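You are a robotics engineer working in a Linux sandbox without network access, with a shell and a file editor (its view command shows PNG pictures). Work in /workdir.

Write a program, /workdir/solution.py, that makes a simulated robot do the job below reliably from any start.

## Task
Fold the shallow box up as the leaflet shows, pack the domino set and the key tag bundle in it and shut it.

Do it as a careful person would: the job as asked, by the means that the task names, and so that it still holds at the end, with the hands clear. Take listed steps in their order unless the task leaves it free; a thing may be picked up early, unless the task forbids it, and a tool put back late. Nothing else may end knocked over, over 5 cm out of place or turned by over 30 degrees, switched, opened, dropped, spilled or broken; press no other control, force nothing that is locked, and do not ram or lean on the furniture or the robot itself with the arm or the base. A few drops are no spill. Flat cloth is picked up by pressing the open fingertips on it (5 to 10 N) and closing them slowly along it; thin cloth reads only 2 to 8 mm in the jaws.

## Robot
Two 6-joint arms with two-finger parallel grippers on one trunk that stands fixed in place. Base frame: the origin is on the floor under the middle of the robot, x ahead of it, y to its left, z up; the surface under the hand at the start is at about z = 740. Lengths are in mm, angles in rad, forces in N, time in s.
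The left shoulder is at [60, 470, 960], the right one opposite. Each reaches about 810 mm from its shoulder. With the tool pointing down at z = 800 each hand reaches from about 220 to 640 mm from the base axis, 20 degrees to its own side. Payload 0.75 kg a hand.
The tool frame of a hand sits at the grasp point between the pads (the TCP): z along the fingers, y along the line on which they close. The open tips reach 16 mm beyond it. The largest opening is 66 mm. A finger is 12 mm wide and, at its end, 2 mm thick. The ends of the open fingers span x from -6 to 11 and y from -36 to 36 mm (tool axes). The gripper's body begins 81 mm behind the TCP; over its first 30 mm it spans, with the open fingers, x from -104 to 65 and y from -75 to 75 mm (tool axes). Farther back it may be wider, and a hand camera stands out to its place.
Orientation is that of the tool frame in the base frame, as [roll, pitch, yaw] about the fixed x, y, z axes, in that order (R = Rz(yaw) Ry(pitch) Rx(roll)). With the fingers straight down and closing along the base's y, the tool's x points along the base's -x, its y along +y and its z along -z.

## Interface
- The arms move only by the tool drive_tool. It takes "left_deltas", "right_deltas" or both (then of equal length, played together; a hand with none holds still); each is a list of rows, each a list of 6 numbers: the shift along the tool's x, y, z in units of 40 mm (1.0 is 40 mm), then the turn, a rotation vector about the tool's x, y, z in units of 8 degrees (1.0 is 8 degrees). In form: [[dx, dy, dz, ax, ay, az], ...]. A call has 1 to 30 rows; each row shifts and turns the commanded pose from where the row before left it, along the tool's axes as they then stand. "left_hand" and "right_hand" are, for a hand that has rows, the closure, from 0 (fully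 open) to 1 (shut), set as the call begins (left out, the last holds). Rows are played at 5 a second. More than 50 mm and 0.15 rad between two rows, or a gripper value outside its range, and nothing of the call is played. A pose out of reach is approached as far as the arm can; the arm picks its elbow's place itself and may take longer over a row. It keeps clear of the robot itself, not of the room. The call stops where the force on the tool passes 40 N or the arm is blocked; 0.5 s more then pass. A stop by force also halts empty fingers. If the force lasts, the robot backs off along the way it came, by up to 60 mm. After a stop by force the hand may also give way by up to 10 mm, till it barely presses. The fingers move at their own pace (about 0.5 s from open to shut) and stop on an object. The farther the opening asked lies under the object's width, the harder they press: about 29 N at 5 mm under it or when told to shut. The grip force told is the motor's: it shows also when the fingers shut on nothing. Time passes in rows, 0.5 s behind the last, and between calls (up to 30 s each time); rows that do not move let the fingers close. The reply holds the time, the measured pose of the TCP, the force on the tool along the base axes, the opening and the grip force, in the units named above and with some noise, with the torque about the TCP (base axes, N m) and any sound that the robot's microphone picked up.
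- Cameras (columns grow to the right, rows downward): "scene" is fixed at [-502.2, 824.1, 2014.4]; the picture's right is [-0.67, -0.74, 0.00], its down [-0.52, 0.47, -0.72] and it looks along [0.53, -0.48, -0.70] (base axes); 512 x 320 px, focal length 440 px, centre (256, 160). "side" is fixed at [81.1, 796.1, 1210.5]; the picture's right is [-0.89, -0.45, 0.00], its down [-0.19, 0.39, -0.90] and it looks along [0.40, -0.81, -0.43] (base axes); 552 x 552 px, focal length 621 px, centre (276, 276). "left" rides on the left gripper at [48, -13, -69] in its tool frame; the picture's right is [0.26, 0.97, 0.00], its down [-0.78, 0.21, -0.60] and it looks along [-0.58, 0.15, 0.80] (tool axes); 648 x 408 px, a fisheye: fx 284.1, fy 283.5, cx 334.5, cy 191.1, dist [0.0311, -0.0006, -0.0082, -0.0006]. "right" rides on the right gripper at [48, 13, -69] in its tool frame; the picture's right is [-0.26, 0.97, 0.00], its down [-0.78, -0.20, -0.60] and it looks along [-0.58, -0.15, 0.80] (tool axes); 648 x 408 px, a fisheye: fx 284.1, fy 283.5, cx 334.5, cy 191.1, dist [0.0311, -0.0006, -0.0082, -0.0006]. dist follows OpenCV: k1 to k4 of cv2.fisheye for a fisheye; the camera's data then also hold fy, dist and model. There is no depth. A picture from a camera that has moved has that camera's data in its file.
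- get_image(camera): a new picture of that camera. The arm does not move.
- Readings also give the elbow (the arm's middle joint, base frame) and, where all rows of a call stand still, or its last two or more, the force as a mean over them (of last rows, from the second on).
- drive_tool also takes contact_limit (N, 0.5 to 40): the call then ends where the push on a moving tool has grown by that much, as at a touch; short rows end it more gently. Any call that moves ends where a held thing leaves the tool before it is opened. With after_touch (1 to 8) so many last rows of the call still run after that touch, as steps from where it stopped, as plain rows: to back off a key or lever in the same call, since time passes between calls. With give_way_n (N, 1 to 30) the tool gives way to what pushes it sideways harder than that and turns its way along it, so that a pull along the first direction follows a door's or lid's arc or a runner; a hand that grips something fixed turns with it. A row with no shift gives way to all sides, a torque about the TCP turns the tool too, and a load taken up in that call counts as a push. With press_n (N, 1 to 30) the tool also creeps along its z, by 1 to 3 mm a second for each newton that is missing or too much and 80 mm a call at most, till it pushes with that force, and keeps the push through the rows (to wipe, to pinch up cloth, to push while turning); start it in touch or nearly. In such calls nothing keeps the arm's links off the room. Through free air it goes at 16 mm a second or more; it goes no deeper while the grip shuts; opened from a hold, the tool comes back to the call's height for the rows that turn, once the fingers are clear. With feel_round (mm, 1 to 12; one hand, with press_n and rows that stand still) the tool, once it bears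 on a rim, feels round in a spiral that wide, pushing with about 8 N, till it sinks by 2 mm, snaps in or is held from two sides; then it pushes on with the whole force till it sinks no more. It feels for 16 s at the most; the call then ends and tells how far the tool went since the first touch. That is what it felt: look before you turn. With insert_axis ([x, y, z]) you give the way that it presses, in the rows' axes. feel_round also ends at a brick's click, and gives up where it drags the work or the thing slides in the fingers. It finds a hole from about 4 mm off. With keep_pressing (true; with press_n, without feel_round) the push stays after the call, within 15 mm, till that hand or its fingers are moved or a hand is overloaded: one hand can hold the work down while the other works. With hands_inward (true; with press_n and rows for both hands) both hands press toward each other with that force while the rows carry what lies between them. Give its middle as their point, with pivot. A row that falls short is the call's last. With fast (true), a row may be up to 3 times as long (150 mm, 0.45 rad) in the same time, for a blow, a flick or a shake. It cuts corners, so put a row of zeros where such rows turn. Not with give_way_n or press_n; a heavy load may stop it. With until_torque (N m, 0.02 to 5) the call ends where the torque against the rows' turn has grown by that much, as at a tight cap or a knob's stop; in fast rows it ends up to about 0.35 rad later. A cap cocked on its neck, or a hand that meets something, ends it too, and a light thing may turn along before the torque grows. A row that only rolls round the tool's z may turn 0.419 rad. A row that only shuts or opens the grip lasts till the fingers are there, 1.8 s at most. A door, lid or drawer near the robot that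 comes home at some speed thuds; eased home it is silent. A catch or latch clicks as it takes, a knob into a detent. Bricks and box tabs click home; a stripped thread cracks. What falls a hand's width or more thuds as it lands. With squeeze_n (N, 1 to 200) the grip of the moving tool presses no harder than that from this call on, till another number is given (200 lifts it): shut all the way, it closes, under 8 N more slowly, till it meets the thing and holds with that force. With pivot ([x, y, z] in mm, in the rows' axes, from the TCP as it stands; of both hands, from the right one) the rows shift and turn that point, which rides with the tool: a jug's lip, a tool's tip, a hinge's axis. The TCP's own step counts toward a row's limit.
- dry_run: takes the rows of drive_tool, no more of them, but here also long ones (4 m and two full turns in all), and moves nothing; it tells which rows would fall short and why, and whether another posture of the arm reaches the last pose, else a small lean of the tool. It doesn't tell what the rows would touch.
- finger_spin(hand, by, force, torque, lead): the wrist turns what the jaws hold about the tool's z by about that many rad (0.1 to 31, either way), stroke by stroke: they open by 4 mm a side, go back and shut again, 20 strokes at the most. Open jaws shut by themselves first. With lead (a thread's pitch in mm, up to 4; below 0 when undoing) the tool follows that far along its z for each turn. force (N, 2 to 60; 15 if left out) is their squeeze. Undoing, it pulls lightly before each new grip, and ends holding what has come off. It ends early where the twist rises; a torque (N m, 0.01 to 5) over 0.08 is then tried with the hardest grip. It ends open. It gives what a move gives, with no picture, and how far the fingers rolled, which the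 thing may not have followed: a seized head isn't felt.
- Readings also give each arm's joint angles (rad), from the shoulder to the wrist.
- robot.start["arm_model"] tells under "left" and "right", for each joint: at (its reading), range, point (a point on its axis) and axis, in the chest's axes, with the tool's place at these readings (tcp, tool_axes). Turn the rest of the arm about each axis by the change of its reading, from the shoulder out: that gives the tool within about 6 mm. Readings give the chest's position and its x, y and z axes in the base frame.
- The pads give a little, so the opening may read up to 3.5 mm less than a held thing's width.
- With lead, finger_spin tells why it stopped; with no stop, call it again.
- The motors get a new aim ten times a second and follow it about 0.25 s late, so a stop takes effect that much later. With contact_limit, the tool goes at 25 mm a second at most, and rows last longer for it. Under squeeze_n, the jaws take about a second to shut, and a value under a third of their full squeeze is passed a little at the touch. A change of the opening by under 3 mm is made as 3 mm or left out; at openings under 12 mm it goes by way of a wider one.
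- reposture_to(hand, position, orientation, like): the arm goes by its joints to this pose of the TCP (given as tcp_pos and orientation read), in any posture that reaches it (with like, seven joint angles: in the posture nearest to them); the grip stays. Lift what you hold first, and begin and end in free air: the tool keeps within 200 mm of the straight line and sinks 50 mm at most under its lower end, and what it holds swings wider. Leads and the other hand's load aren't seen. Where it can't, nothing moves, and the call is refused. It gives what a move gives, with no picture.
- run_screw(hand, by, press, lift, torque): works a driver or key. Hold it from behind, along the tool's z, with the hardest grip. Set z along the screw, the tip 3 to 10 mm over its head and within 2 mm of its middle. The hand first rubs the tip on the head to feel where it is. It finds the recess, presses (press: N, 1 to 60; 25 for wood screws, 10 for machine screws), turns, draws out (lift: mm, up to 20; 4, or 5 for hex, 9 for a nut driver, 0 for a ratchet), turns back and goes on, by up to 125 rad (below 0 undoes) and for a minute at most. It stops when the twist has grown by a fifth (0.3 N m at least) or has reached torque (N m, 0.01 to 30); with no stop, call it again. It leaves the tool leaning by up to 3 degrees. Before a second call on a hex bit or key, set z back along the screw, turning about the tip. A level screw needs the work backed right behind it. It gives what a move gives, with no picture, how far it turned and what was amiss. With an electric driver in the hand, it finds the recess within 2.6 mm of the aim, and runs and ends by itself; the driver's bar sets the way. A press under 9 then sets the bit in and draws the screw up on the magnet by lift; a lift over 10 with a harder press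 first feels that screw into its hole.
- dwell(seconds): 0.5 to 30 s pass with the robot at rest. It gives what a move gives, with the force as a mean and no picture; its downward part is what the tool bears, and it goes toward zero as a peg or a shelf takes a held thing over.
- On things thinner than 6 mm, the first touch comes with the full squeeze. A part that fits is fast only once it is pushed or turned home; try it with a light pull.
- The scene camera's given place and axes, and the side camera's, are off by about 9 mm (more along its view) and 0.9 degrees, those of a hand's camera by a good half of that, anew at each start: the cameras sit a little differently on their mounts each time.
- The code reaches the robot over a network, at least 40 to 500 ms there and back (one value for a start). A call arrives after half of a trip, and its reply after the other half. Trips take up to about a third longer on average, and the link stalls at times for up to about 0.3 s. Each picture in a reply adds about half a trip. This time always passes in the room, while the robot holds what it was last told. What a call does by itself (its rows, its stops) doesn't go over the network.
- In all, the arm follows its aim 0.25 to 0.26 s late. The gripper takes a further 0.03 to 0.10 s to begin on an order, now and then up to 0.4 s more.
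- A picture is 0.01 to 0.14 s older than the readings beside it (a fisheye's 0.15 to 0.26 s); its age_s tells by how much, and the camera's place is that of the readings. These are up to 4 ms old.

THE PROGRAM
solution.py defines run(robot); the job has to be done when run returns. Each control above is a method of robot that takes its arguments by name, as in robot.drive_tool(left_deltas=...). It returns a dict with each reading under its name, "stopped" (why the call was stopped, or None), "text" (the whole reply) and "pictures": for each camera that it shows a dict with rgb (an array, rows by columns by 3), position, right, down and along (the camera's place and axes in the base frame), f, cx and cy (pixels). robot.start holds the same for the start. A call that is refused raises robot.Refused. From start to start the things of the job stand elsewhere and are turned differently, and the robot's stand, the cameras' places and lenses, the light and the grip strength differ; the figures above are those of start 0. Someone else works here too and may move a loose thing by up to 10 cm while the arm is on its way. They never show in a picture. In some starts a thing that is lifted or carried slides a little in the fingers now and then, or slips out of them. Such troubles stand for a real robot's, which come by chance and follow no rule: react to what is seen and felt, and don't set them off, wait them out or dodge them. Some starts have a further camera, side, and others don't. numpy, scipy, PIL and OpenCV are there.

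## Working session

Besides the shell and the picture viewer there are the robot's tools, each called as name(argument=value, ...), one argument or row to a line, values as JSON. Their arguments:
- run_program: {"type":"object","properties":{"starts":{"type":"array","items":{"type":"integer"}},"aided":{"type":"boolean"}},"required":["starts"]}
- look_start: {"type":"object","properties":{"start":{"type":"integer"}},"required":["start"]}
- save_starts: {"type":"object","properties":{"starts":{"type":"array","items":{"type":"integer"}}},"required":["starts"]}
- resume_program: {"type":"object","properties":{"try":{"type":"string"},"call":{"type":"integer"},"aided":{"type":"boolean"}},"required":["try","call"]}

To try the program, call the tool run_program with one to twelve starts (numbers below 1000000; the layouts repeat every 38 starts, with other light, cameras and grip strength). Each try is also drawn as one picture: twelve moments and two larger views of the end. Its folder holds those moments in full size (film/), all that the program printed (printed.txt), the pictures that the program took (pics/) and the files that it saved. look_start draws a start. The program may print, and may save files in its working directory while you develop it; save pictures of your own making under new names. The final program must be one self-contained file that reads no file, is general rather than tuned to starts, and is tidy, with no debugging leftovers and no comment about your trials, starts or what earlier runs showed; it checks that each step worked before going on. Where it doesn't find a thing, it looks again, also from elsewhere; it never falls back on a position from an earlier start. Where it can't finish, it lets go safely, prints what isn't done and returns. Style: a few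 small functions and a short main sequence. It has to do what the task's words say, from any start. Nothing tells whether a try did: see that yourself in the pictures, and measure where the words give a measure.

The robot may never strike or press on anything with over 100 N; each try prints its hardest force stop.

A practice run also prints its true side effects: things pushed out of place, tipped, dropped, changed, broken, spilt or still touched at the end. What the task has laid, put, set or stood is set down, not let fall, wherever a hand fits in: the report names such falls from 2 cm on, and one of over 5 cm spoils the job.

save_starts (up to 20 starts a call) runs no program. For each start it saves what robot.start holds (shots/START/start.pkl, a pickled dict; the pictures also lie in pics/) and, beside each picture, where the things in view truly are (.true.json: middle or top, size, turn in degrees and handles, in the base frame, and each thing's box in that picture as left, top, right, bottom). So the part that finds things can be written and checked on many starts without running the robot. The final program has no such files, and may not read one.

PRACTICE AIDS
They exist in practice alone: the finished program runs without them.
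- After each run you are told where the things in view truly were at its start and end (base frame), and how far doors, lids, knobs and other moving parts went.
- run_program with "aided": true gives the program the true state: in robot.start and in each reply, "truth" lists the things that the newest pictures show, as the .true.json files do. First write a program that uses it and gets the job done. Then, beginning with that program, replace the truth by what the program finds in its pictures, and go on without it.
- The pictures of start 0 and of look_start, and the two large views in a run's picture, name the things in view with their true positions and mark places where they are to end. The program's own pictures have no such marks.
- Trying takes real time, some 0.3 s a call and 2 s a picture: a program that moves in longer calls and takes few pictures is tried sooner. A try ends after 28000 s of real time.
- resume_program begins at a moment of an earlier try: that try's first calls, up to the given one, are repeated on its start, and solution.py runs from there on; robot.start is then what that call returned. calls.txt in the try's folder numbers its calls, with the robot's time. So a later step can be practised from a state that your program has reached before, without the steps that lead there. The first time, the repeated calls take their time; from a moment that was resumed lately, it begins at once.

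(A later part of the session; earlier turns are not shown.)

```bash
cd /workdir; cat src/vision.py
```

```text
# ---------------------------------------------------------------- the box

CARD = 3.0
THINGS = {'domino set': (110, 45, 26), 'key tag bundle': (100, 40, 25)}
Panel = namedtuple('Panel', 'parent crease outward corners')


def blank():
    """The panels of the flat blank, parents first. Paired ones carry the sign of their u."""
    def whole(*half):
        return [*half, *((-u, v) for u, v in reversed(half))]
    panels = {
        'base': Panel(None, (0, 0), V, whole((76.5, -81.6), (76.5, 81.6))),
        'front': Panel('base', (0, -81.6), -V, whole((77.7, -131.5), (77.7, -81.6))),
        'top': Panel('front', (0, -131.5), -V, whole((73.7, -138.4), (73.7, -131.5))),
        'inner': Panel('top', (0, -138.4), -V, whole((25, -185.5), (28, -188.7), (55, -188.7), (58, -185.5),
                                                     (70.5, -185.5), (73.5, -138.4))),
        'back': Panel('base', (0, 81.6), V, whole((75.5, 81.6), (75.5, 131.8))),
        'lid': Panel('back', (0, 131.8), V, whole((72, 131.8), (72, 284.6))),
        'flap': Panel('lid', (0, 284.6), V, whole((67.5, 284.6), (54, 325)))}
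    for s in (1, -1):
        def half(*corners):
            return [(s * u, v) for u, v in corners][::s]
        panels['side', s] = Panel('base', (76.5 * s, 0), s * U, half(
            (76.5, -78.2), (126.3, -78.2), (126.3, 78.2), (76.5, 78.2)))
        panels['front ear', s] = Panel(('side', s), (0, -78.2), -V, half(
            (79, -137.3), (114, -137.3), (124.5, -117), (124.5, -78.2), (79, -78.2)))
        panels['back ear', s] = Panel(('side', s), (0, 78.2), V, half(
            (79, 78.2), (124.5, 78.2), (124.5, 116), (115, 135.6), (79, 135.6)))
        panels['wing', s] = Panel('lid', (72 * s, 0), s * U, half(
            (72, 138.5), (80, 141), (88, 146), (94, 152), (104, 167), (113.3, 183), (113.3, 261), (72, 277)))
    return panels


def rim(corners):
    """Points along an outline on the card's two faces, and the outward direction at each."""
    points, normals = [], []
    for a, b in zip(np.array(corners, float), np.roll(corners, -1, 0)):
        length = np.linalg.norm(b - a)
        for d in np.arange(2.5, length - 2, 4):
            points.append([[*a + (b - a) * d / length, z] for z in (0, CARD)])
            normals.append([(b - a)[1] / length, (a - b)[0] / length, 0])
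    return np.array(points), np.array(normals)


PANELS = blank()
RIMS = {name: rim(panel.corners) for name, panel in PANELS.items()}


class Box(Frame):
    """Where the box lies and how far each of its creases is folded."""

    def __init__(self, *pose):
        super().__init__(*pose)
        self.angles = dict.fromkeys(PANELS, 0.0)
        self.expected = {}      # the angles that the work since the last look should have given
        self.loose = set()      # the creases that have been broken

    def placements(self):
        placed = {None: (self.axes, self.world(np.zeros(3)))}
        for name, panel in PANELS.items():
            (R, t), crease = placed[panel.parent], vec(*panel.crease, CARD / 2)
            fold = R @ turn((panel.outward[1], -panel.outward[0], 0), self.angles[name])
            placed[name] = fold, t + (R - fold) @ crease
        return [(name, *placed[name]) for name in PANELS]

    def edges(self):
        """Points on the panels' edges, with the directions outward and along the edge."""
        parts = [(RIMS[name][0] @ R.T + t, RIMS[name][1] @ R.T, np.cross(Z, RIMS[name][1]) @ R.T)
                 for name, R, t in self.placements()]
        return [np.concatenate(part) for part in zip(*parts)]

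    def silhouette(self, eye, grid):
        """The part of the table that the box hides from an eye."""
        mask = np.zeros(grid.shape, np.uint8)
        for name, R, t in self.placements():
            corners = np.array([(u, v, z) for u, v in PANELS[name].corners for z in (0, CARD)]) @ R.T + t
            cv2.fillConvexPoly(mask, cv2.convexHull(np.int32(grid.pixels(corners, eye) * 16)), 1, shift=4)
        return mask


# ---------------------------------------------------------------- seeing

class Grid:
    """A map of the table: rows along x, columns along y."""

    def __init__(self, centre, half, cell):
        self.corner, self.cell = np.subtract(centre[:2], half), cell
        self.shape = tuple(int(2 * h / cell) + 1 for h in half)

    def points(self, height=0):
        xy = np.moveaxis(np.indices(self.shape), 0, -1) * self.cell + self.corner
        return np.dstack([xy, np.full(self.shape, TABLE + height)])

    def pixels(self, points, eye):
        """Column and row of the places that lie behind the points, seen from the eye."""
        scale = (eye[2] - TABLE) / np.maximum(eye[2] - points[..., 2:], 10)
        return ((eye[:2] + (points[..., :2] - eye[:2]) * scale - self.corner) / self.cell)[..., ::-1]


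ROOM = Grid((500, 0), (340, 700), 4)


class View:
    """A hand camera's picture. Its pixels are sorted by their colour relative to the blue table's."""

    def __init__(self, arm, joints, picture):
        self.arm, self.joints, self.lens = arm, joints, picture
        rgb = cv2.GaussianBlur(picture['rgb'].astype(np.float32), (0, 0), 0.8) + 4
        log = np.log(rgb)
        colour = np.dstack([log[..., 0] - log[..., 1], log[..., 1] - log[..., 2], log.max(2)])
        blue = (log[..., 2] - log[..., 0] > 0.2) & (rgb.max(2) > 70)
        check(blue.sum() > 2000, 'the table is not in view')
        red, yellow, light = np.moveaxis(colour - np.median(colour[blue], 0), 2, 0)
        self.table = (red + yellow < 0.3) & (light > -0.9)
        self.card = (red + yellow > 0.74) & (red < 0.8) & (light > -1.0)
        self.colours = {'domino set': (yellow - 0.6 * red > 0.31) & (abs(red - 0.4) < 0.2) & (light > -0.6),
                        'key tag bundle': (red > 0.9) & (light > -0.8)}
        self.warmth = rgb[..., 0] - rgb[..., 2]

    @classmethod
    def take(cls, arm):
        arm.rig.wait(0.5)
        return cls(arm, arm.joints, arm.rig.robot.get_image(camera=arm.name)['pictures'][arm.name])

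    @property
    def camera(self):
        return self.arm.camera(self.joints)

    def sample(self, image, points, camera=None):
        """What an image of this view holds at an array of points in the room."""
        (eye, axes), lens = camera or self.camera, self.lens
        x, y, z = np.moveaxis((points - eye) @ axes, -1, 0)
        r = np.hypot(x, y) + 1e-9
        angle = np.minimum(np.arctan2(r, z), 1.4)
        scale = angle * np.polyval([*lens['dist'][::-1], 1], angle ** 2) / r
        return cv2.remap(np.float32(image), np.float32(lens['f'] * x * scale + lens['cx']),
                         np.float32(lens['fy'] * y * scale + lens['cy']), cv2.INTER_LINEAR)

    def table_outline(self, grid):
        solid = cv2.erode(np.uint8(self.sample(self.table, grid.points()) > 0.9), np.ones((3, 3)), iterations=2)
        return cv2.fillConvexPoly(solid, cv2.convexHull(cv2.findNonZero(solid)), 1) if solid.any() else solid

    def evidence(self, grid):
        """A map with 1 where card shows within the table's outline, -1 where the table shows, else 0."""
        table, card = (self.sample(image, grid.points()) for image in (self.table, self.card))
        return card * (self.table_outline(grid) | self.arm.rig.over_table(grid.points())) - table

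    def search(self, box, shift, swing, step=4):
        """Put the box where its silhouette agrees best with the picture, within a shift and swing of its place."""
        evidence, found = cv2.copyMakeBorder(self.evidence(ROOM), 85, 85, 85, 85, cv2.BORDER_CONSTANT), []
        near = np.uint8(np.linalg.norm(ROOM.points()[..., :2] - box.pose[:2], axis=2) < shift)
        for box.pose[2] in box.pose[2] + np.arange(-swing, swing + 1, step):
            shape = box.silhouette(self.camera[0], Grid(box.pose, (340, 340), ROOM.cell))
            _, score, _, at = cv2.minMaxLoc(cv2.matchTemplate(evidence, np.float32(shape), cv2.TM_CCORR), near)
            found.append((score, *ROOM.corner + vec(*at[::-1]) * ROOM.cell, box.pose[2]))
        box.pose = vec(*max(found)[1:])

    def scan(self, box):
        """Set the worked creases to what agrees best with the picture, between their former and expected angles."""
        grid, before, expected = Grid(box.pose, (260, 380), 2), dict(box.angles), box.expected
        evidence, eye = self.evidence(grid), self.camera[0]

        def score(angles):
            box.angles.update(angles)
            return (box.silhouette(eye, grid) * evidence).sum() - 0.6 * sum(abs(angles[n] - expected[n]) for n in angles)
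        for names in (expected, *([name] for name in expected)):
            choices = [{n: before[n] + f * (expected[n] - before[n]) for n in names} for f in np.linspace(0, 1, 12)]
            box.angles.update(max(choices, key=score))

    def fit(self, box):
        """Fit the box's place and angles to its outline. Tells whether they agree."""
        names = [name for name in PANELS if name in box.expected or box.angles[name]]

        def residuals(x):
            box.pose = x[:3]
            box.angles.update(zip(names, x[3:]))
            return misses(box.edges()[0][index], planes, camera)
        x = prior = np.r_[box.pose, [box.angles[name] for name in names]]
        camera, spread = self.camera, np.r_[30, 30, 10, [12 if name in box.expected else 1.5 for name in names]]
        for reach in (14, 8, 4, 3):
            index, planes, share = self.match(box, reach)
            x = robust_fit(residuals, x, spread, reach / 4, prior)
            residuals(x)
        return share > 0.75 and len(planes) > 50

    def find(self, name, floor=0):
        """The place of a thing to be packed, its u along its length, or None; and whether all of it shows."""
        (length, width, height), grid = THINGS[name], Grid((500, 0), (280, 680), 2)
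        levels = (height,) if name == 'key tag bundle' else (2, height)
        mask = np.all([self.sample(self.colours[name], grid.points(floor + z)) > 0.5 for z in levels], 0)
        mask = cv2.morphologyEx(np.uint8(mask), cv2.MORPH_CLOSE, np.ones((5, 5))) * self.table_outline(grid)
        mask = cv2.morphologyEx(mask, cv2.MORPH_OPEN, np.ones((7, 7)))
        points = grid.points()[..., :2]
        middle = points.reshape(-1, 2)[cv2.GaussianBlur(np.float32(mask), (0, 0), 15).argmax()]
        points = points[(mask > 0) & (np.linalg.norm(points - middle, axis=2) < 90)]
        if len(points) < 120:
            return None, False
        centre, sides, yaw = cv2.minAreaRect(np.float32(points))
        whole = abs(max(sides) + 2 - length) < 8 and abs(min(sides) + 2 - width) < 10
        return Frame(*centre, (yaw + 90 * (sides[0] > sides[1])) % 180 - 90, floor), whole

    def match(self, box, reach, camera=None):
        """Find the box's outline against the table, up to reach mm from where it should be.

        Gives the edge points found, the plane of sight that each lies in (camera axes) and the share found."""
        eye, axes = camera or self.camera
        points, outward, along = box.edges()
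        normals = unit(np.cross(points[:, 0] - eye, along))
        normals *= np.sign((normals * outward).sum(1, keepdims=True))
        face = ((points[:, 1] - points[:, 0]) * normals).sum(1) > 0
        points, grid = points[np.arange(len(face)), face * 1], Grid(box.pose, (400, 400), 1)
        column, row = np.clip(np.rint(grid.pixels(points + 3 * normals, eye)), 0, 800).astype(int).T
        index = np.flatnonzero(box.silhouette(eye, grid)[row, column] == 0)
        steps = np.arange(-reach - 3, reach + 3.1, 0.5)
        lines = points[index, None] + normals[index, None] * steps[:, None]
        card, table, warmth = (self.sample(image, lines, (eye, axes)) for image in (self.card, self.table, self.warmth))
        drop = (warmth[:, 4:-8] - warmth[:, 8:-4]) * (card[:, :-12] > 0.5) * (table[:, 12:] > 0.5)
        seen = drop.max(1) > 4
        wrong = (table.min(1) > 0.5) | (card.min(1) > 0.5) & self.arm.rig.over_table(lines[:, -1])
        rays = lines[np.arange(len(index)), drop.argmax(1) + 6] - eye
        planes = unit(np.cross(rays, along[index])) * 200 / np.linalg.norm(rays, axis=1, keepdims=True)
        return (index[seen], face[index][seen] * 1), planes[seen] @ axes, seen.sum() / max((seen | wrong).sum(), 1)


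def misses(points, planes, camera):
    """How far points lie off their planes of sight, as if seen from 200 mm."""
    return ((points - camera[0]) @ camera[1] * planes).sum(1)


def robust_fit(residuals, x, spread, scale, prior=None):
    """Gauss-Newton with Cauchy weights; x is drawn towards the prior by its spread."""
    prior = x if prior is None else prior
    for _ in range(4):
        r = residuals(x)
        J = np.array([residuals(x + d) - r for d in np.eye(len(x)) * 0.01]).T * 100
        weighted = J.T * 0.1 / (1 + (r / scale) ** 2)
        x = x - np.linalg.solve(weighted @ J + np.diag(spread ** -2.0), weighted @ r + (x - prior) / spread ** 2)
    return x


def align(view, box):
    """Match the flat blank in a view whose camera is not calibrated yet."""
    box, x = Box(*box.pose), np.zeros(6)
    view.search(box, 70, 12)
    points, (eye, axes) = box.edges()[0], view.camera

    def camera(x):
        return eye + x[:3], turn(x[3:]) @ axes
    for reach in (20, 12, 8, 5, 3, 3):
        index, planes, share = view.match(box, reach, camera(x))
        x = robust_fit(lambda x: misses(points[index], planes, camera(x)), x, vec(30, 30, 10, 5, 5, 5), reach / 4, 0 * x)
    return (view, index, planes) if share > 0.8 and len(planes) > 80 else None


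def calibrate(rig, box, matches):
    """Fit both arms' errors and the blank's place to all matches. Gives each view's typical miss."""
    def residuals(x):
        box.pose, rig.front.errors, rig.back.errors = x[:3], x[3:18], x[18:]
        points = box.edges()[0]
        return [misses(points[index], planes, view.camera) for view, index, planes in matches]
    x = prior = np.r_[box.pose, np.zeros(30)]
    spread = np.r_[50, 50, 10, ([1, 1, 1, 2, 2, 3] + [4] * 3 + [0.5] * 3 + [1.5] * 3) * 2]
    for scale in (20, 5, 1.5):
        x = robust_fit(lambda x: np.concatenate(residuals(x)), x, spread, scale, prior)
    return np.array([np.median(abs(r)) for r in residuals(x)])
```

```bash
cd /workdir; cat runs/077_start9/out.txt | cut -c1-220 | head -120
```

```text
resume (np.float64(0.0), '075_start9', 152)
== 2 loosen s+ 152
156 at [392.6 -96.4 -31.7] | d[-0.3 0.2 -0.1] 
F10 F13 F13 F14 F15 F16 [-2,-4] F27 [-2,-4] F10 [6,4] F27 F19 F17 F15 [3,1] F18 [0,2] 198 at [333.7 -93.5 -21.4] | d[0.7 0.1 -0.8] 
F10 F12 F14 F14 F14 F15 [-1,-3] F29 [-1,-2] F8 [6,5] F22 F16 F17 F15 [4,1] F18 [-1,2] 240 at [354.3 -103.3 -13.1] | d[-1.6 -0.7 -0.4] 
F11 F12 F15 F14 F15 F14 [-2,-3] F24 [-2,-3] F13 [0,-1] F15 F18 F18 [3,3] F17 [0,2] 282 at [377.3 -100.1 -8.8] | d[0.3 -0.5 -0.2] 
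F10 F12 F13 F15 F15 F15 [-2,-1] F14 [0,-2] F14 F20 F15 [3,4] F17 [-2,3] F17 [-3,3] F6 321 RETRY the box does not slide into place l[8,-21,90] e[-1,-1,0] F[1,1,-3] w0 r[-89,500,250] e[1,-1,0] F[1,-1,0] w0  
330 at [393.8 -99.6 -6.4] | d[-0.2 -0 0.3] 
F10 F12 F13 F14 F15 F15 [-1,-2] F17 F16 F17 [4,3] F17 [-2,2] F13 [-3,2] F17 F12 F13 F13 F13 F14 F14 [0,-2] F15 F19 F16 [5,2] F18 [-1,2] F13 [-2,2] F21 414 at [404.4 -99.3 -4.8] | d[0.4 0.3 -0.2] 
F8 F16 F12 F14 F15 F16 [-2,-2] F5 F19 F22 [0,10] F21 [-5,6] F0 [-5,0] F22 456 at [400.6 -100.2 -3.3] | d[-1.3 -0.6 0.3] 
F17 F10 F14 F14 F13 F13 [-3,-2] F20 [-1,-3] F14 [-1,-3] F29 F16 F19 F19 [4,1] F17 [-1,1] 494 RETRY the box does not slide into place l[2,-22,89] e[-3,-2,-1] F[0,-1,-1] w0 r[-89,501,250] e[2,0,0] F[1,0,0] w0  
503 at [414.9 -98.4 -0.5] | d[-1.1 -0.7 0.1] 
-27 -31 -28 -29 -3 -1 40 9.1/14 b9.1 | 8.9/19 8.4/22 8.2/23 7.7/26 1.5/26 525 prise 24 l[64,-58,3] e[-3,0,2] F[5,-1,26] w51  LS6
533 at [414.8 -97.6 -0.8] s+=6 | d[-0.1 0 -0.2] 
534 RETRY the flap slipped off the finger l[-59,-50,137] e[1,1,-3] F[2,2,0] w66 r[-111,496,250] e[1,0,0] F[1,0,-2] w0  
-27 -32 -32 -27 -27 34 7.5/14 b8.9 | 7.0/18 6.8/21 6.3/25 5.9/25 5.2/27 4.5/25 2.9/20 564 prise 38 l[66,-57,3] e[-2,1,3] F[9,2,20] w53  LS52
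572 at [410.9 -96.7 -1.2] s+=24 | d[-0.1 -0.1 -0.6] LS23
== 3 loosen s- 572
-29 -30 -30 -2 6 38 7.9/20 b8.6 | 7.7/20 7.2/24 7.0/22 -3.6/19 594 prise 19 l[-64,-62,2] e[4,-2,-3] F[-2,5,19] w46  RS2
595 SHORT left  can't take that pose from this posture; short by 0.0 mm and 0.052 rad)
602 at [411.8 -96 -0.4] s-=2 | d[-0.2 -0.4 -0.8] 
603 RETRY the flap slipped off the finger l[-64,-53,134] e[-2,-3,-6] F[1,0,-1] w66 r[-105,495,251] e[-1,0,0] F[1,0,-1] w0  
-26 -28 -27 -26 35 7.2/22 b7.9 | 7.0/20 6.8/21 6.3/22 5.9/23 5.4/24 4.9/25 3.6/22 630 prise 38 l[-66,-62,3] e[2,-2,-1] F[-4,5,22] w53  RS47
638 at [413.4 -94.5 2.8] s-=23 | d[-1.6 -0.9 -0.6] RS20
== 4 loosen inner 638
-26 -28 -28 -25 35 8.1/18 b8.1 | 8.1/22 7.6/22 7.4/21 7.4/24 7.0/25 6.5/24 5.8/22 663 prise 38 l[-3,-127,3] e[-3,3,-1] F[5,-5,22] w53  IW29 WT15
671 at [415.5 -92.2 1.3] inner=11 | d[0.6 0.4 -0] IW8 WT0
== 5 raise_flap s+ 671
147/18 159/12 160/16 692 swept l[33,-55,19] e[1,3,3] F[10,2,18] w0  LBE-79 LFE-79 LS161
698 at [413.2 -92.2 0.4] s+=97 fe+=-46 be+=-45 | d[0.2 0.4 0.1] LBE-45 LS96
== 6 raise_flap s- 698
161/16 709 swept l[-31,-60,17] e[1,-2,1] F[-9,-4,15] w0  LFE-45 RBE-78 RFE-78 RS161
715 at [414.9 -91.2 1.1] s-=95 fe-=-44 be-=-43 | d[-0.1 0.4 -0.2] RBE-45 RFE-45 RS96
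== 7 fold_front_ear 1 715
724 ear l[91,-111,25] e[1,0,2] F[-1,0,3] w2  LFE-25 LS94
727 twisted l[59,-46,25] e[-1,0,3] F[-5,-5,4] w2  LFE148 LS88
734 at [415.3 -91.7 1.2] s+=91 fe+=89 | d[0.3 -0.1 -0.2] LFE88 LS90
== 8 fold_front_ear -1 734
743 ear l[-90,-111,23] e[1,0,-1] F[0,1,1] w2  RFE-25
746 twisted l[-57,-47,23] e[2,0,1] F[1,1,-4] w2  RFE147 RS88
753 at [415.6 -91.4 1.4] s-=89 fe-=87 | d[0.6 0.2 0] RFE88 RS90
== 9 roll_front 753
764 wall up l[-2,-58,84] e[-2,3,1] F[-4,-4,1] w20  FW90 IW33 LFE90 RFE90 WT15
771 rolled l[-4,-61,43] e[-4,5,-2] F[-2,-1,4] w20  IW35 WT94
776 at [415.4 -91.7 1.6] front=52 top=61 inner=16 | d[-0.5 -0.1 0.2] FW51 IW21 LFE88 RFE88 WT55
== 10 lock_front 776
793 deep l[-1,-80,9] e[-1,3,0] F[3,0,0] w21  FW89 IW82 LFE90 RFE90 WT83
795 pinched l[0,-77,10] e[0,1,1] F[2,2,-3] w8  IW109 WT71
798 heard: click, click
803 tucked  IW99 WT80
810 pressed l[2,-76,54] e[2,1,3] F[0,1,27] w0  IW89 WT90
816 at [416.9 -93 1.6] front=93 top=86 inner=90 | d[0.9 -2.4 -0.7] 
== 11 loosen w+ 816
821 at [415.5 -90.3 1.9] | d[-1.4 1.3 -0.4] 
F20 F17 F13 [2,4] F16 [1,0] 845 at [420.9 -73 2.1] | d[-1 0.6 -0.3] 
-25 -28 -25 -23 -25 -1 37 10.0/16 b8.9 | 10.0/21 9.5/23 9.1/27 8.6/26 2.6/29 866 prise 24 r[59,234,5] e[-4,0,2] F[2,4,29] w44  LLW8
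874 at [421.4 -72.7 2.1] w+=8 | d[-0.6 1.9 -0.3] 
875 RETRY the flap slipped off the finger l[-123,-323,250] e[0,0,0] F[0,0,0] w0 r[-59,235,136] e[2,0,-4] F[2,-2,-1] w66  
-24 -26 -23 -22 -26 -23 31 7.9/14 b8.6 | 7.7/22 7.2/22 6.8/25 6.3/28 5.6/26 4.9/25 3.3/21 905 prise 38 r[61,233,5] e[-3,0,3] F[8,0,21] w45  LLW55
913 at [418.9 -74.1 2.7] w+=26 | d[-0 0.5 0.3] LLW25
== 12 loosen w- 913
-25 -26 -6 33 7.5/24 b8.7 | 7.0/20 6.8/22 -3.8/22 933 prise 14 r[-58,238,4] e[5,1,-2] F[-4,-3,22] w38  
941 at [419.4 -74.4 2.8] w-=15 | d[0.4 1.2 0.4] 
942 RETRY the flap slipped off the finger l[-125,-320,250] e[0,0,0] F[0,0,0] w0 r[-60,236,136] e[1,1,-4] F[1,-2,-2] w66  
-25 -23 18 8.8/25 b9.7 | 8.6/20 7.9/23 -1.7/21 964 prise 14 r[-58,240,4] e[5,1,-2] F[-2,-5,21] w40  
972 at [418.6 -74 2.5] w-=16 | d[-0.4 1.6 0.1] 
973 RETRY the flap slipped off the finger l[-123,-321,250] e[0,0,0] F[1,0,0] w0 r[-59,235,136] e[1,1,-4] F[2,-2,-1] w66  
-19 -26 20 9.5/25 b9.7 | 9.3/21 8.8/22 8.4/23 7.9/23 7.2/25 1.3/23 998 prise 30 r[-58,238,4] e[4,0,-1] F[-3,-4,23] w43  RLW12
1006 at [418.9 -73.8 2.4] w-=19 | d[0.9 0.8 0] 
1007 RETRY the flap slipped off the finger l[-122,-321,250] e[0,0,0] F[-1,1,0] w0 r[-58,235,136] e[2,1,-4] F[1,-1,-2] w66  
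-20 -23 -18 24 7.0/23 b8.6 | 6.3/21 5.8/23 5.4/24 4.7/25 4.2/24 3.3/24 1.9/21 1034 prise 38 r[-60,240,4] e[3,2,-1] F[-3,-5,21] w43  RLW59
1042 at [415.2 -73 1.6] w-=30 | d[-0.8 0.6 0.2] RLW28
== 13 loosen flap 1042
-20 -12 15 7.7/26 b7.1 | 7.4/21 7.0/22 6.7/22 6.3/24 5.8/24 5.4/24 -1.3/21 1065 prise 38 r[-6,273,3] e[-4,-4,-2] F[5,3,21] w39  LF16
1066 SHORT right  can't take that pose from this posture; short by 0.0 mm and 0.07 rad)
1073 at [416.5 -74.4 2.2] flap=18 | d[-0.5 1.2 -0.2] 
== 14 raise_flap w+ 1073
163/4 1092 swept r[38,231,11] e[-5,-4,-3] F[1,1,9] w0  LLW172
1098 at [416.8 -75.2 2.5] w+=104 | d[-0.2 0.4 0.1] LLW103
== 15 raise_flap w- 1098
164/5 1109 swept r[-39,239,11] e[4,4,-2] F[-2,2,3] w0  RLW168
1115 at [415.9 -75 2.3] w-=97 | d[-1.1 1.6 -0.1] RLW101
== 16 raise_flap flap 1115
107/1 1126 swept r[1,275,32] e[1,-1,0] F[0,4,2] w0  LF111
1132 at [414.5 -77 1.5] flap=66 | d[-0.5 0.6 0.1] LF65
== 17 fold_back_ear 1 1132
F18 F17 F15 [2,2] F17 [1,0] 1161 at [410.7 -10.9 0.4] | d[-0.3 0.7 -0] 
1166 clamp l[0,-78,27] e[0,0,1] F[-1,0,3] w8  IW91
1173 pushed r[65,51,52] e[7,5,3] F[-4,2,3] w0  LBE172
1181 at [410.6 -9.7 -0.3] be+=103 | d[-0.4 0.9 0.3] LBE103
== 18 fold_back_ear -1 1181
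1190 clamp l[1,-78,27] e[1,0,1] F[-1,-2,5] w8  
1197 pushed r[-63,42,51] e[-5,-4,2] F[1,3,4] w0  RBE172
1205 at [410.2 -8 -0.1] be-=103 | d[-0.7 0.6 -0.5] RBE103 WT88
== 19 pack domino set 1205
1217 domino set off [28.2 405.7 0.1]  
1227 grasp r[28,437,11] e[0,0,-1] F[0,0,7] w44  
1245 down r[-1,31,16] e[-1,0,3] F[0,-1,0] w44  
1254 domino set off [0.1 -0.3 0.1]  
== 20 pack key tag bundle 1256
1266 key tag bundle off [30.1 -398.3 -0.1]  
1276 grasp l[30,-425,12] e[0,-1,0] F[-1,0,7] w40  
1294 down l[-2,-25,15] e[-2,1,2] F[-1,0,4] w40  
1303 key tag bundle off [0.5 0.7 -0.1]  
== 21 shut_lid 1305
1314 clamp l[1,-77,27] e[1,1,1] F[0,1,6] w8  
1322 lifted r[0,209,167] e[0,0,-1] F[-1,2,1] w2  LF68 lid14
1327 60 r[-1,171,149] e[-1,0,-2] F[-3,2,0] w0  LF65 lid11
1334 65 r[-1,19,85] e[-1,-4,4] F[1,-1,3] w0 l[1,-89,28] e[1,-3,-2] F[-2,-1,1] w0  BW91 lid67
1337 cup l[0,-84,97] e[0,1,3] F[1,1,2] w58 r[-2,21,82] e[-2,-2,2] F[1,0,2] w0  
1341 push -1.2 l[6,-66,77] e[6,-5,2] F[0,-6,1] w59 r[0,82,32] e[0,-2,0] F[-1,5,1] w0  BW86 LBE92 LF110 RBE93 lid77
1343 in l[6,-69,56] e[6,-6,0] F[4,1,0] w59 r[0,82,32] e[0,-2,0] F[-1,3,0] w0  LF108 lid84
1346 free l[-1,-39,73] e[-1,2,-2] F[3,4,0] w58 r[3,86,31] e[3,2,-1] F[-1,1,0] w0  LF92
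1348 press 1 l[0,-41,55] e[0,2,2] F[1,1,2] w58  BW88 LF88 lid92
1350 press 2 l[0,-42,53] e[0,0,0] F[-1,0,2] w58  
1352 press 3 l[0,-44,51] e[0,-2,-2] F[-1,0,3] w58  
1362 at [412.5 -11.3 0.5] back=88 lid=90 | d[-0.5 -0.7 0.1] LF86 lid94
ALL DONE
real 1388
```

```bash
cd /workdir; cat tools/trace.py
```

```text
# tools/trace.py run a b : readings of both hands in the box frame
exec(open('/workdir/tools/nlib.py').read())
d,rig=load(sys.argv[1]); I=lambda v:str(np.round(v).astype(int).tolist()).replace(' ','')
for e in d['log']:
    if int(sys.argv[2])<=e['n']<=int(sys.argv[3]) and e['f']!='get_image':
        rig.reading=e['r']; box=Box(*e['box'][0]); o=f"{e['n']} {e['f'][:5]}"
        for a in rig.arms:
            s=e['arms'][a.name]; a.errors=s['errors']; a.at=s['at']
            if len(sys.argv)>4 and a.name[0]!=sys.argv[4]: continue
            o+=f" | {a.name[0]}{I(box.local(a.where()))} e{I((a.where()-s['goal'][0]-s['goal'][1]@a.at)@box.axes)} F{I(a.force@box.axes)} ff{I(s['push']@box.axes)} w{a.width:.1f} g{e['r'][a.name+'_grip_force']:.0f}"
        print(o)
```

```bash
cd /workdir; python tools/trace.py 077_start9 918 933 r; echo; python tools/trace.py 077_start9 950 964 r; echo;  python tools/trace.py 077_start9 1014 1034 r; echo; python tools/trace.py 077_start9 578 594 l; cat tools/lean.py
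```

```text
918 repos | r[-90,235,85] e[-30,0,-55] F[3,-2,0] ff[0,0,0] w65.5 g0
919 drive | r[-61,235,87] e[1,0,-3] F[1,0,-2] ff[0,0,0] w57.5 g0
920 drive | r[-62,235,17] e[0,0,4] F[0,-1,1] ff[0,0,0] w57.5 g0
921 drive | r[-62,235,9] e[0,0,2] F[0,-1,1] ff[0,0,0] w57.5 g0
922 drive | r[-63,236,7] e[-1,1,2] F[-2,2,8] ff[0,0,0] w57.5 g1
923 drive | r[-62,236,7] e[0,1,4] F[-2,4,13] ff[0,0,0] w58.0 g0
924 drive | r[-63,237,6] e[-1,1,-1] F[3,-1,24] ff[0,0,-20] w56.8 g0
925 drive | r[-63,237,6] e[-1,2,-1] F[4,-3,22] ff[0,0,-24] w56.6 g0
926 drive | r[-63,238,5] e[-1,3,-2] F[2,1,22] ff[0,0,-24] w56.8 g0
927 drive | r[-62,238,5] e[0,2,-1] F[0,2,22] ff[0,0,-24] w56.8 g0
928 drive | r[-63,238,5] e[-1,2,-2] F[-1,3,24] ff[0,0,-24] w57.7 g1
929 drive | r[-63,237,5] e[-1,2,-2] F[-2,4,24] ff[0,0,-24] w48.8 g10
930 drive | r[-63,237,5] e[0,0,-2] F[-4,-3,20] ff[4,0,-28] w48.3 g12
931 drive | r[-63,238,5] e[0,0,-2] F[-4,-1,22] ff[4,0,-29] w48.1 g10
932 drive | r[-58,238,4] e[5,1,-2] F[-4,-3,22] ff[4,0,-29] w37.5 g0

950 repos | r[-89,233,93] e[-29,-2,-47] F[1,1,2] ff[0,0,0] w65.5 g0
951 drive | r[-60,234,95] e[2,-1,5] F[1,0,1] ff[0,0,0] w57.5 g0
952 drive | r[-61,236,14] e[1,1,1] F[0,0,1] ff[0,0,0] w57.5 g0
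953 drive | r[-61,237,7] e[1,2,0] F[0,1,7] ff[0,0,0] w57.5 g1
954 drive | r[-61,237,7] e[1,2,2] F[-2,3,11] ff[0,0,0] w57.5 g0
955 drive | r[-61,237,7] e[1,2,4] F[-2,4,14] ff[0,0,0] w57.7 g1
956 drive | r[-61,238,6] e[0,1,-1] F[4,-4,19] ff[0,0,-20] w56.6 g0
957 drive | r[-62,238,6] e[0,1,-1] F[5,-4,23] ff[0,0,-24] w56.4 g0
958 drive | r[-62,239,5] e[-1,2,-2] F[3,-2,19] ff[0,0,-24] w56.6 g0
959 drive | r[-62,239,5] e[-1,2,-2] F[1,-2,22] ff[0,0,-24] w56.6 g0
960 drive | r[-62,239,5] e[0,4,-2] F[0,2,25] ff[0,0,-24] w50.1 g9
961 drive | r[-62,238,5] e[0,0,-2] F[-3,-2,20] ff[4,0,-28] w49.9 g12
962 drive | r[-62,239,5] e[0,0,-2] F[-5,-4,23] ff[4,0,-29] w49.2 g10
963 drive | r[-58,240,4] e[5,1,-2] F[-2,-5,21] ff[4,0,-29] w39.6 g0

1015 repos | r[-89,232,94] e[-30,-2,-46] F[1,0,1] ff[0,0,0] w65.5 g0
1016 drive | r[-60,233,95] e[2,-2,5] F[0,-1,1] ff[0,0,0] w57.5 g0
1017 drive | r[-62,236,14] e[0,1,1] F[1,-1,1] ff[0,0,0] w57.5 g0
1018 drive | r[-62,235,8] e[0,0,1] F[0,0,1] ff[0,0,0] w57.5 g0
1019 drive | r[-63,236,7] e[-1,1,2] F[-2,3,11] ff[0,0,0] w57.5 g0
1020 drive | r[-62,236,7] e[0,1,4] F[-2,5,18] ff[0,0,0] w57.7 g1
1021 drive | r[-63,237,6] e[0,1,-1] F[5,-4,21] ff[0,0,-20] w56.4 g0
1022 drive | r[-63,237,6] e[0,1,-1] F[4,-3,22] ff[0,0,-24] w56.4 g0
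1023 drive | r[-62,238,5] e[0,2,-1] F[2,-1,22] ff[0,0,-24] w56.6 g0
1024 drive | r[-62,238,5] e[0,2,-1] F[1,0,22] ff[0,0,-24] w56.6 g0
1025 drive | r[-62,238,5] e[0,2,-2] F[1,2,21] ff[0,0,-24] w56.6 g0
1026 drive | r[-62,238,5] e[0,3,-1] F[0,3,23] ff[0,0,-24] w48.3 g9
1027 drive | r[-63,238,5] e[1,0,-1] F[-4,-3,21] ff[4,0,-28] w47.6 g11
1028 drive | r[-62,238,5] e[1,0,-1] F[-4,-3,23] ff[4,0,-29] w47.1 g12
1029 drive | r[-62,238,5] e[2,0,0] F[-4,-4,24] ff[4,0,-29] w46.7 g10
1030 drive | r[-62,237,5] e[2,0,0] F[-6,-3,25] ff[4,0,-29] w46.0 g9
1031 drive | r[-62,238,5] e[2,0,-1] F[-5,-5,24] ff[4,0,-29] w45.5 g7
1032 drive | r[-61,238,5] e[2,0,0] F[-5,-6,24] ff[4,0,-28] w44.6 g6
1033 drive | r[-60,240,4] e[3,2,-1] F[-3,-5,21] ff[4,0,-25] w43.2 g6

578 drive | l[-66,-58,86] e[1,0,-4] F[2,3,-1] ff[0,0,0] w65.8 g0
579 drive | l[-66,-57,13] e[1,1,0] F[0,0,2] ff[0,0,0] w65.8 g0
580 drive | l[-66,-58,7] e[0,0,0] F[-1,-1,8] ff[0,0,0] w65.5 g0
581 drive | l[-66,-58,7] e[0,0,2] F[-2,-3,14] ff[0,0,0] w65.8 g1
582 drive | l[-66,-59,6] e[0,-1,0] F[3,2,23] ff[0,0,-20] w64.6 g0
583 drive | l[-66,-60,6] e[0,-2,-1] F[4,3,24] ff[0,0,-24] w64.4 g0
584 drive | l[-67,-61,5] e[-1,-3,-2] F[1,0,23] ff[0,0,-24] w64.6 g0
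585 drive | l[-67,-60,5] e[-1,-2,-2] F[3,1,20] ff[0,0,-24] w64.6 g0
586 drive | l[-66,-61,4] e[0,-3,-3] F[2,1,22] ff[0,0,-24] w64.6 g0
587 drive | l[-66,-61,4] e[0,-3,-3] F[1,0,21] ff[0,0,-24] w64.6 g0
588 drive | l[-67,-60,4] e[-1,-2,-2] F[1,-1,20] ff[0,0,-24] w66.0 g1
589 drive | l[-67,-60,5] e[-1,-2,-2] F[0,-1,20] ff[0,0,-24] w57.7 g9
590 drive | l[-68,-61,4] e[0,-1,-2] F[-5,3,20] ff[4,0,-28] w57.5 g12
591 drive | l[-68,-61,4] e[0,-1,-2] F[-5,1,24] ff[4,0,-29] w57.0 g11
592 drive | l[-68,-61,4] e[0,-1,-2] F[-5,4,22] ff[4,0,-29] w56.8 g10
593 drive | l[-64,-62,2] e[4,-2,-3] F[-2,5,19] ff[4,0,-29] w46.2 g0
exec(open('/workdir/tools/nlib.py').read())
d,rig=load(sys.argv[1]); arm=[a for a in rig.arms if a.name[0]==sys.argv[2]][0]
for a,b,s in eval(sys.argv[3]):
  o=[]
  for e in d['log']:
    if a<=e['n']<=b and e['f']=='drive_tool':
        rig.reading=e['r']; st=e['arms'][arm.name]; arm.errors=st['errors']; box=Box(*e['box'][0]); R=arm.chain(arm.joints+arm.offsets)[1]; out=box.axes@s
        i,u=(box.local(arm.where(finger(R,k*out,arm.width))) for k in (-1,1))
        o.append(f"{u[2]-i[2]:.1f}/{i[2]:.1f}/{arm.torque@np.cross(out,Z)/-arm.force[2]:.0f}")
  print(a,*o)
```

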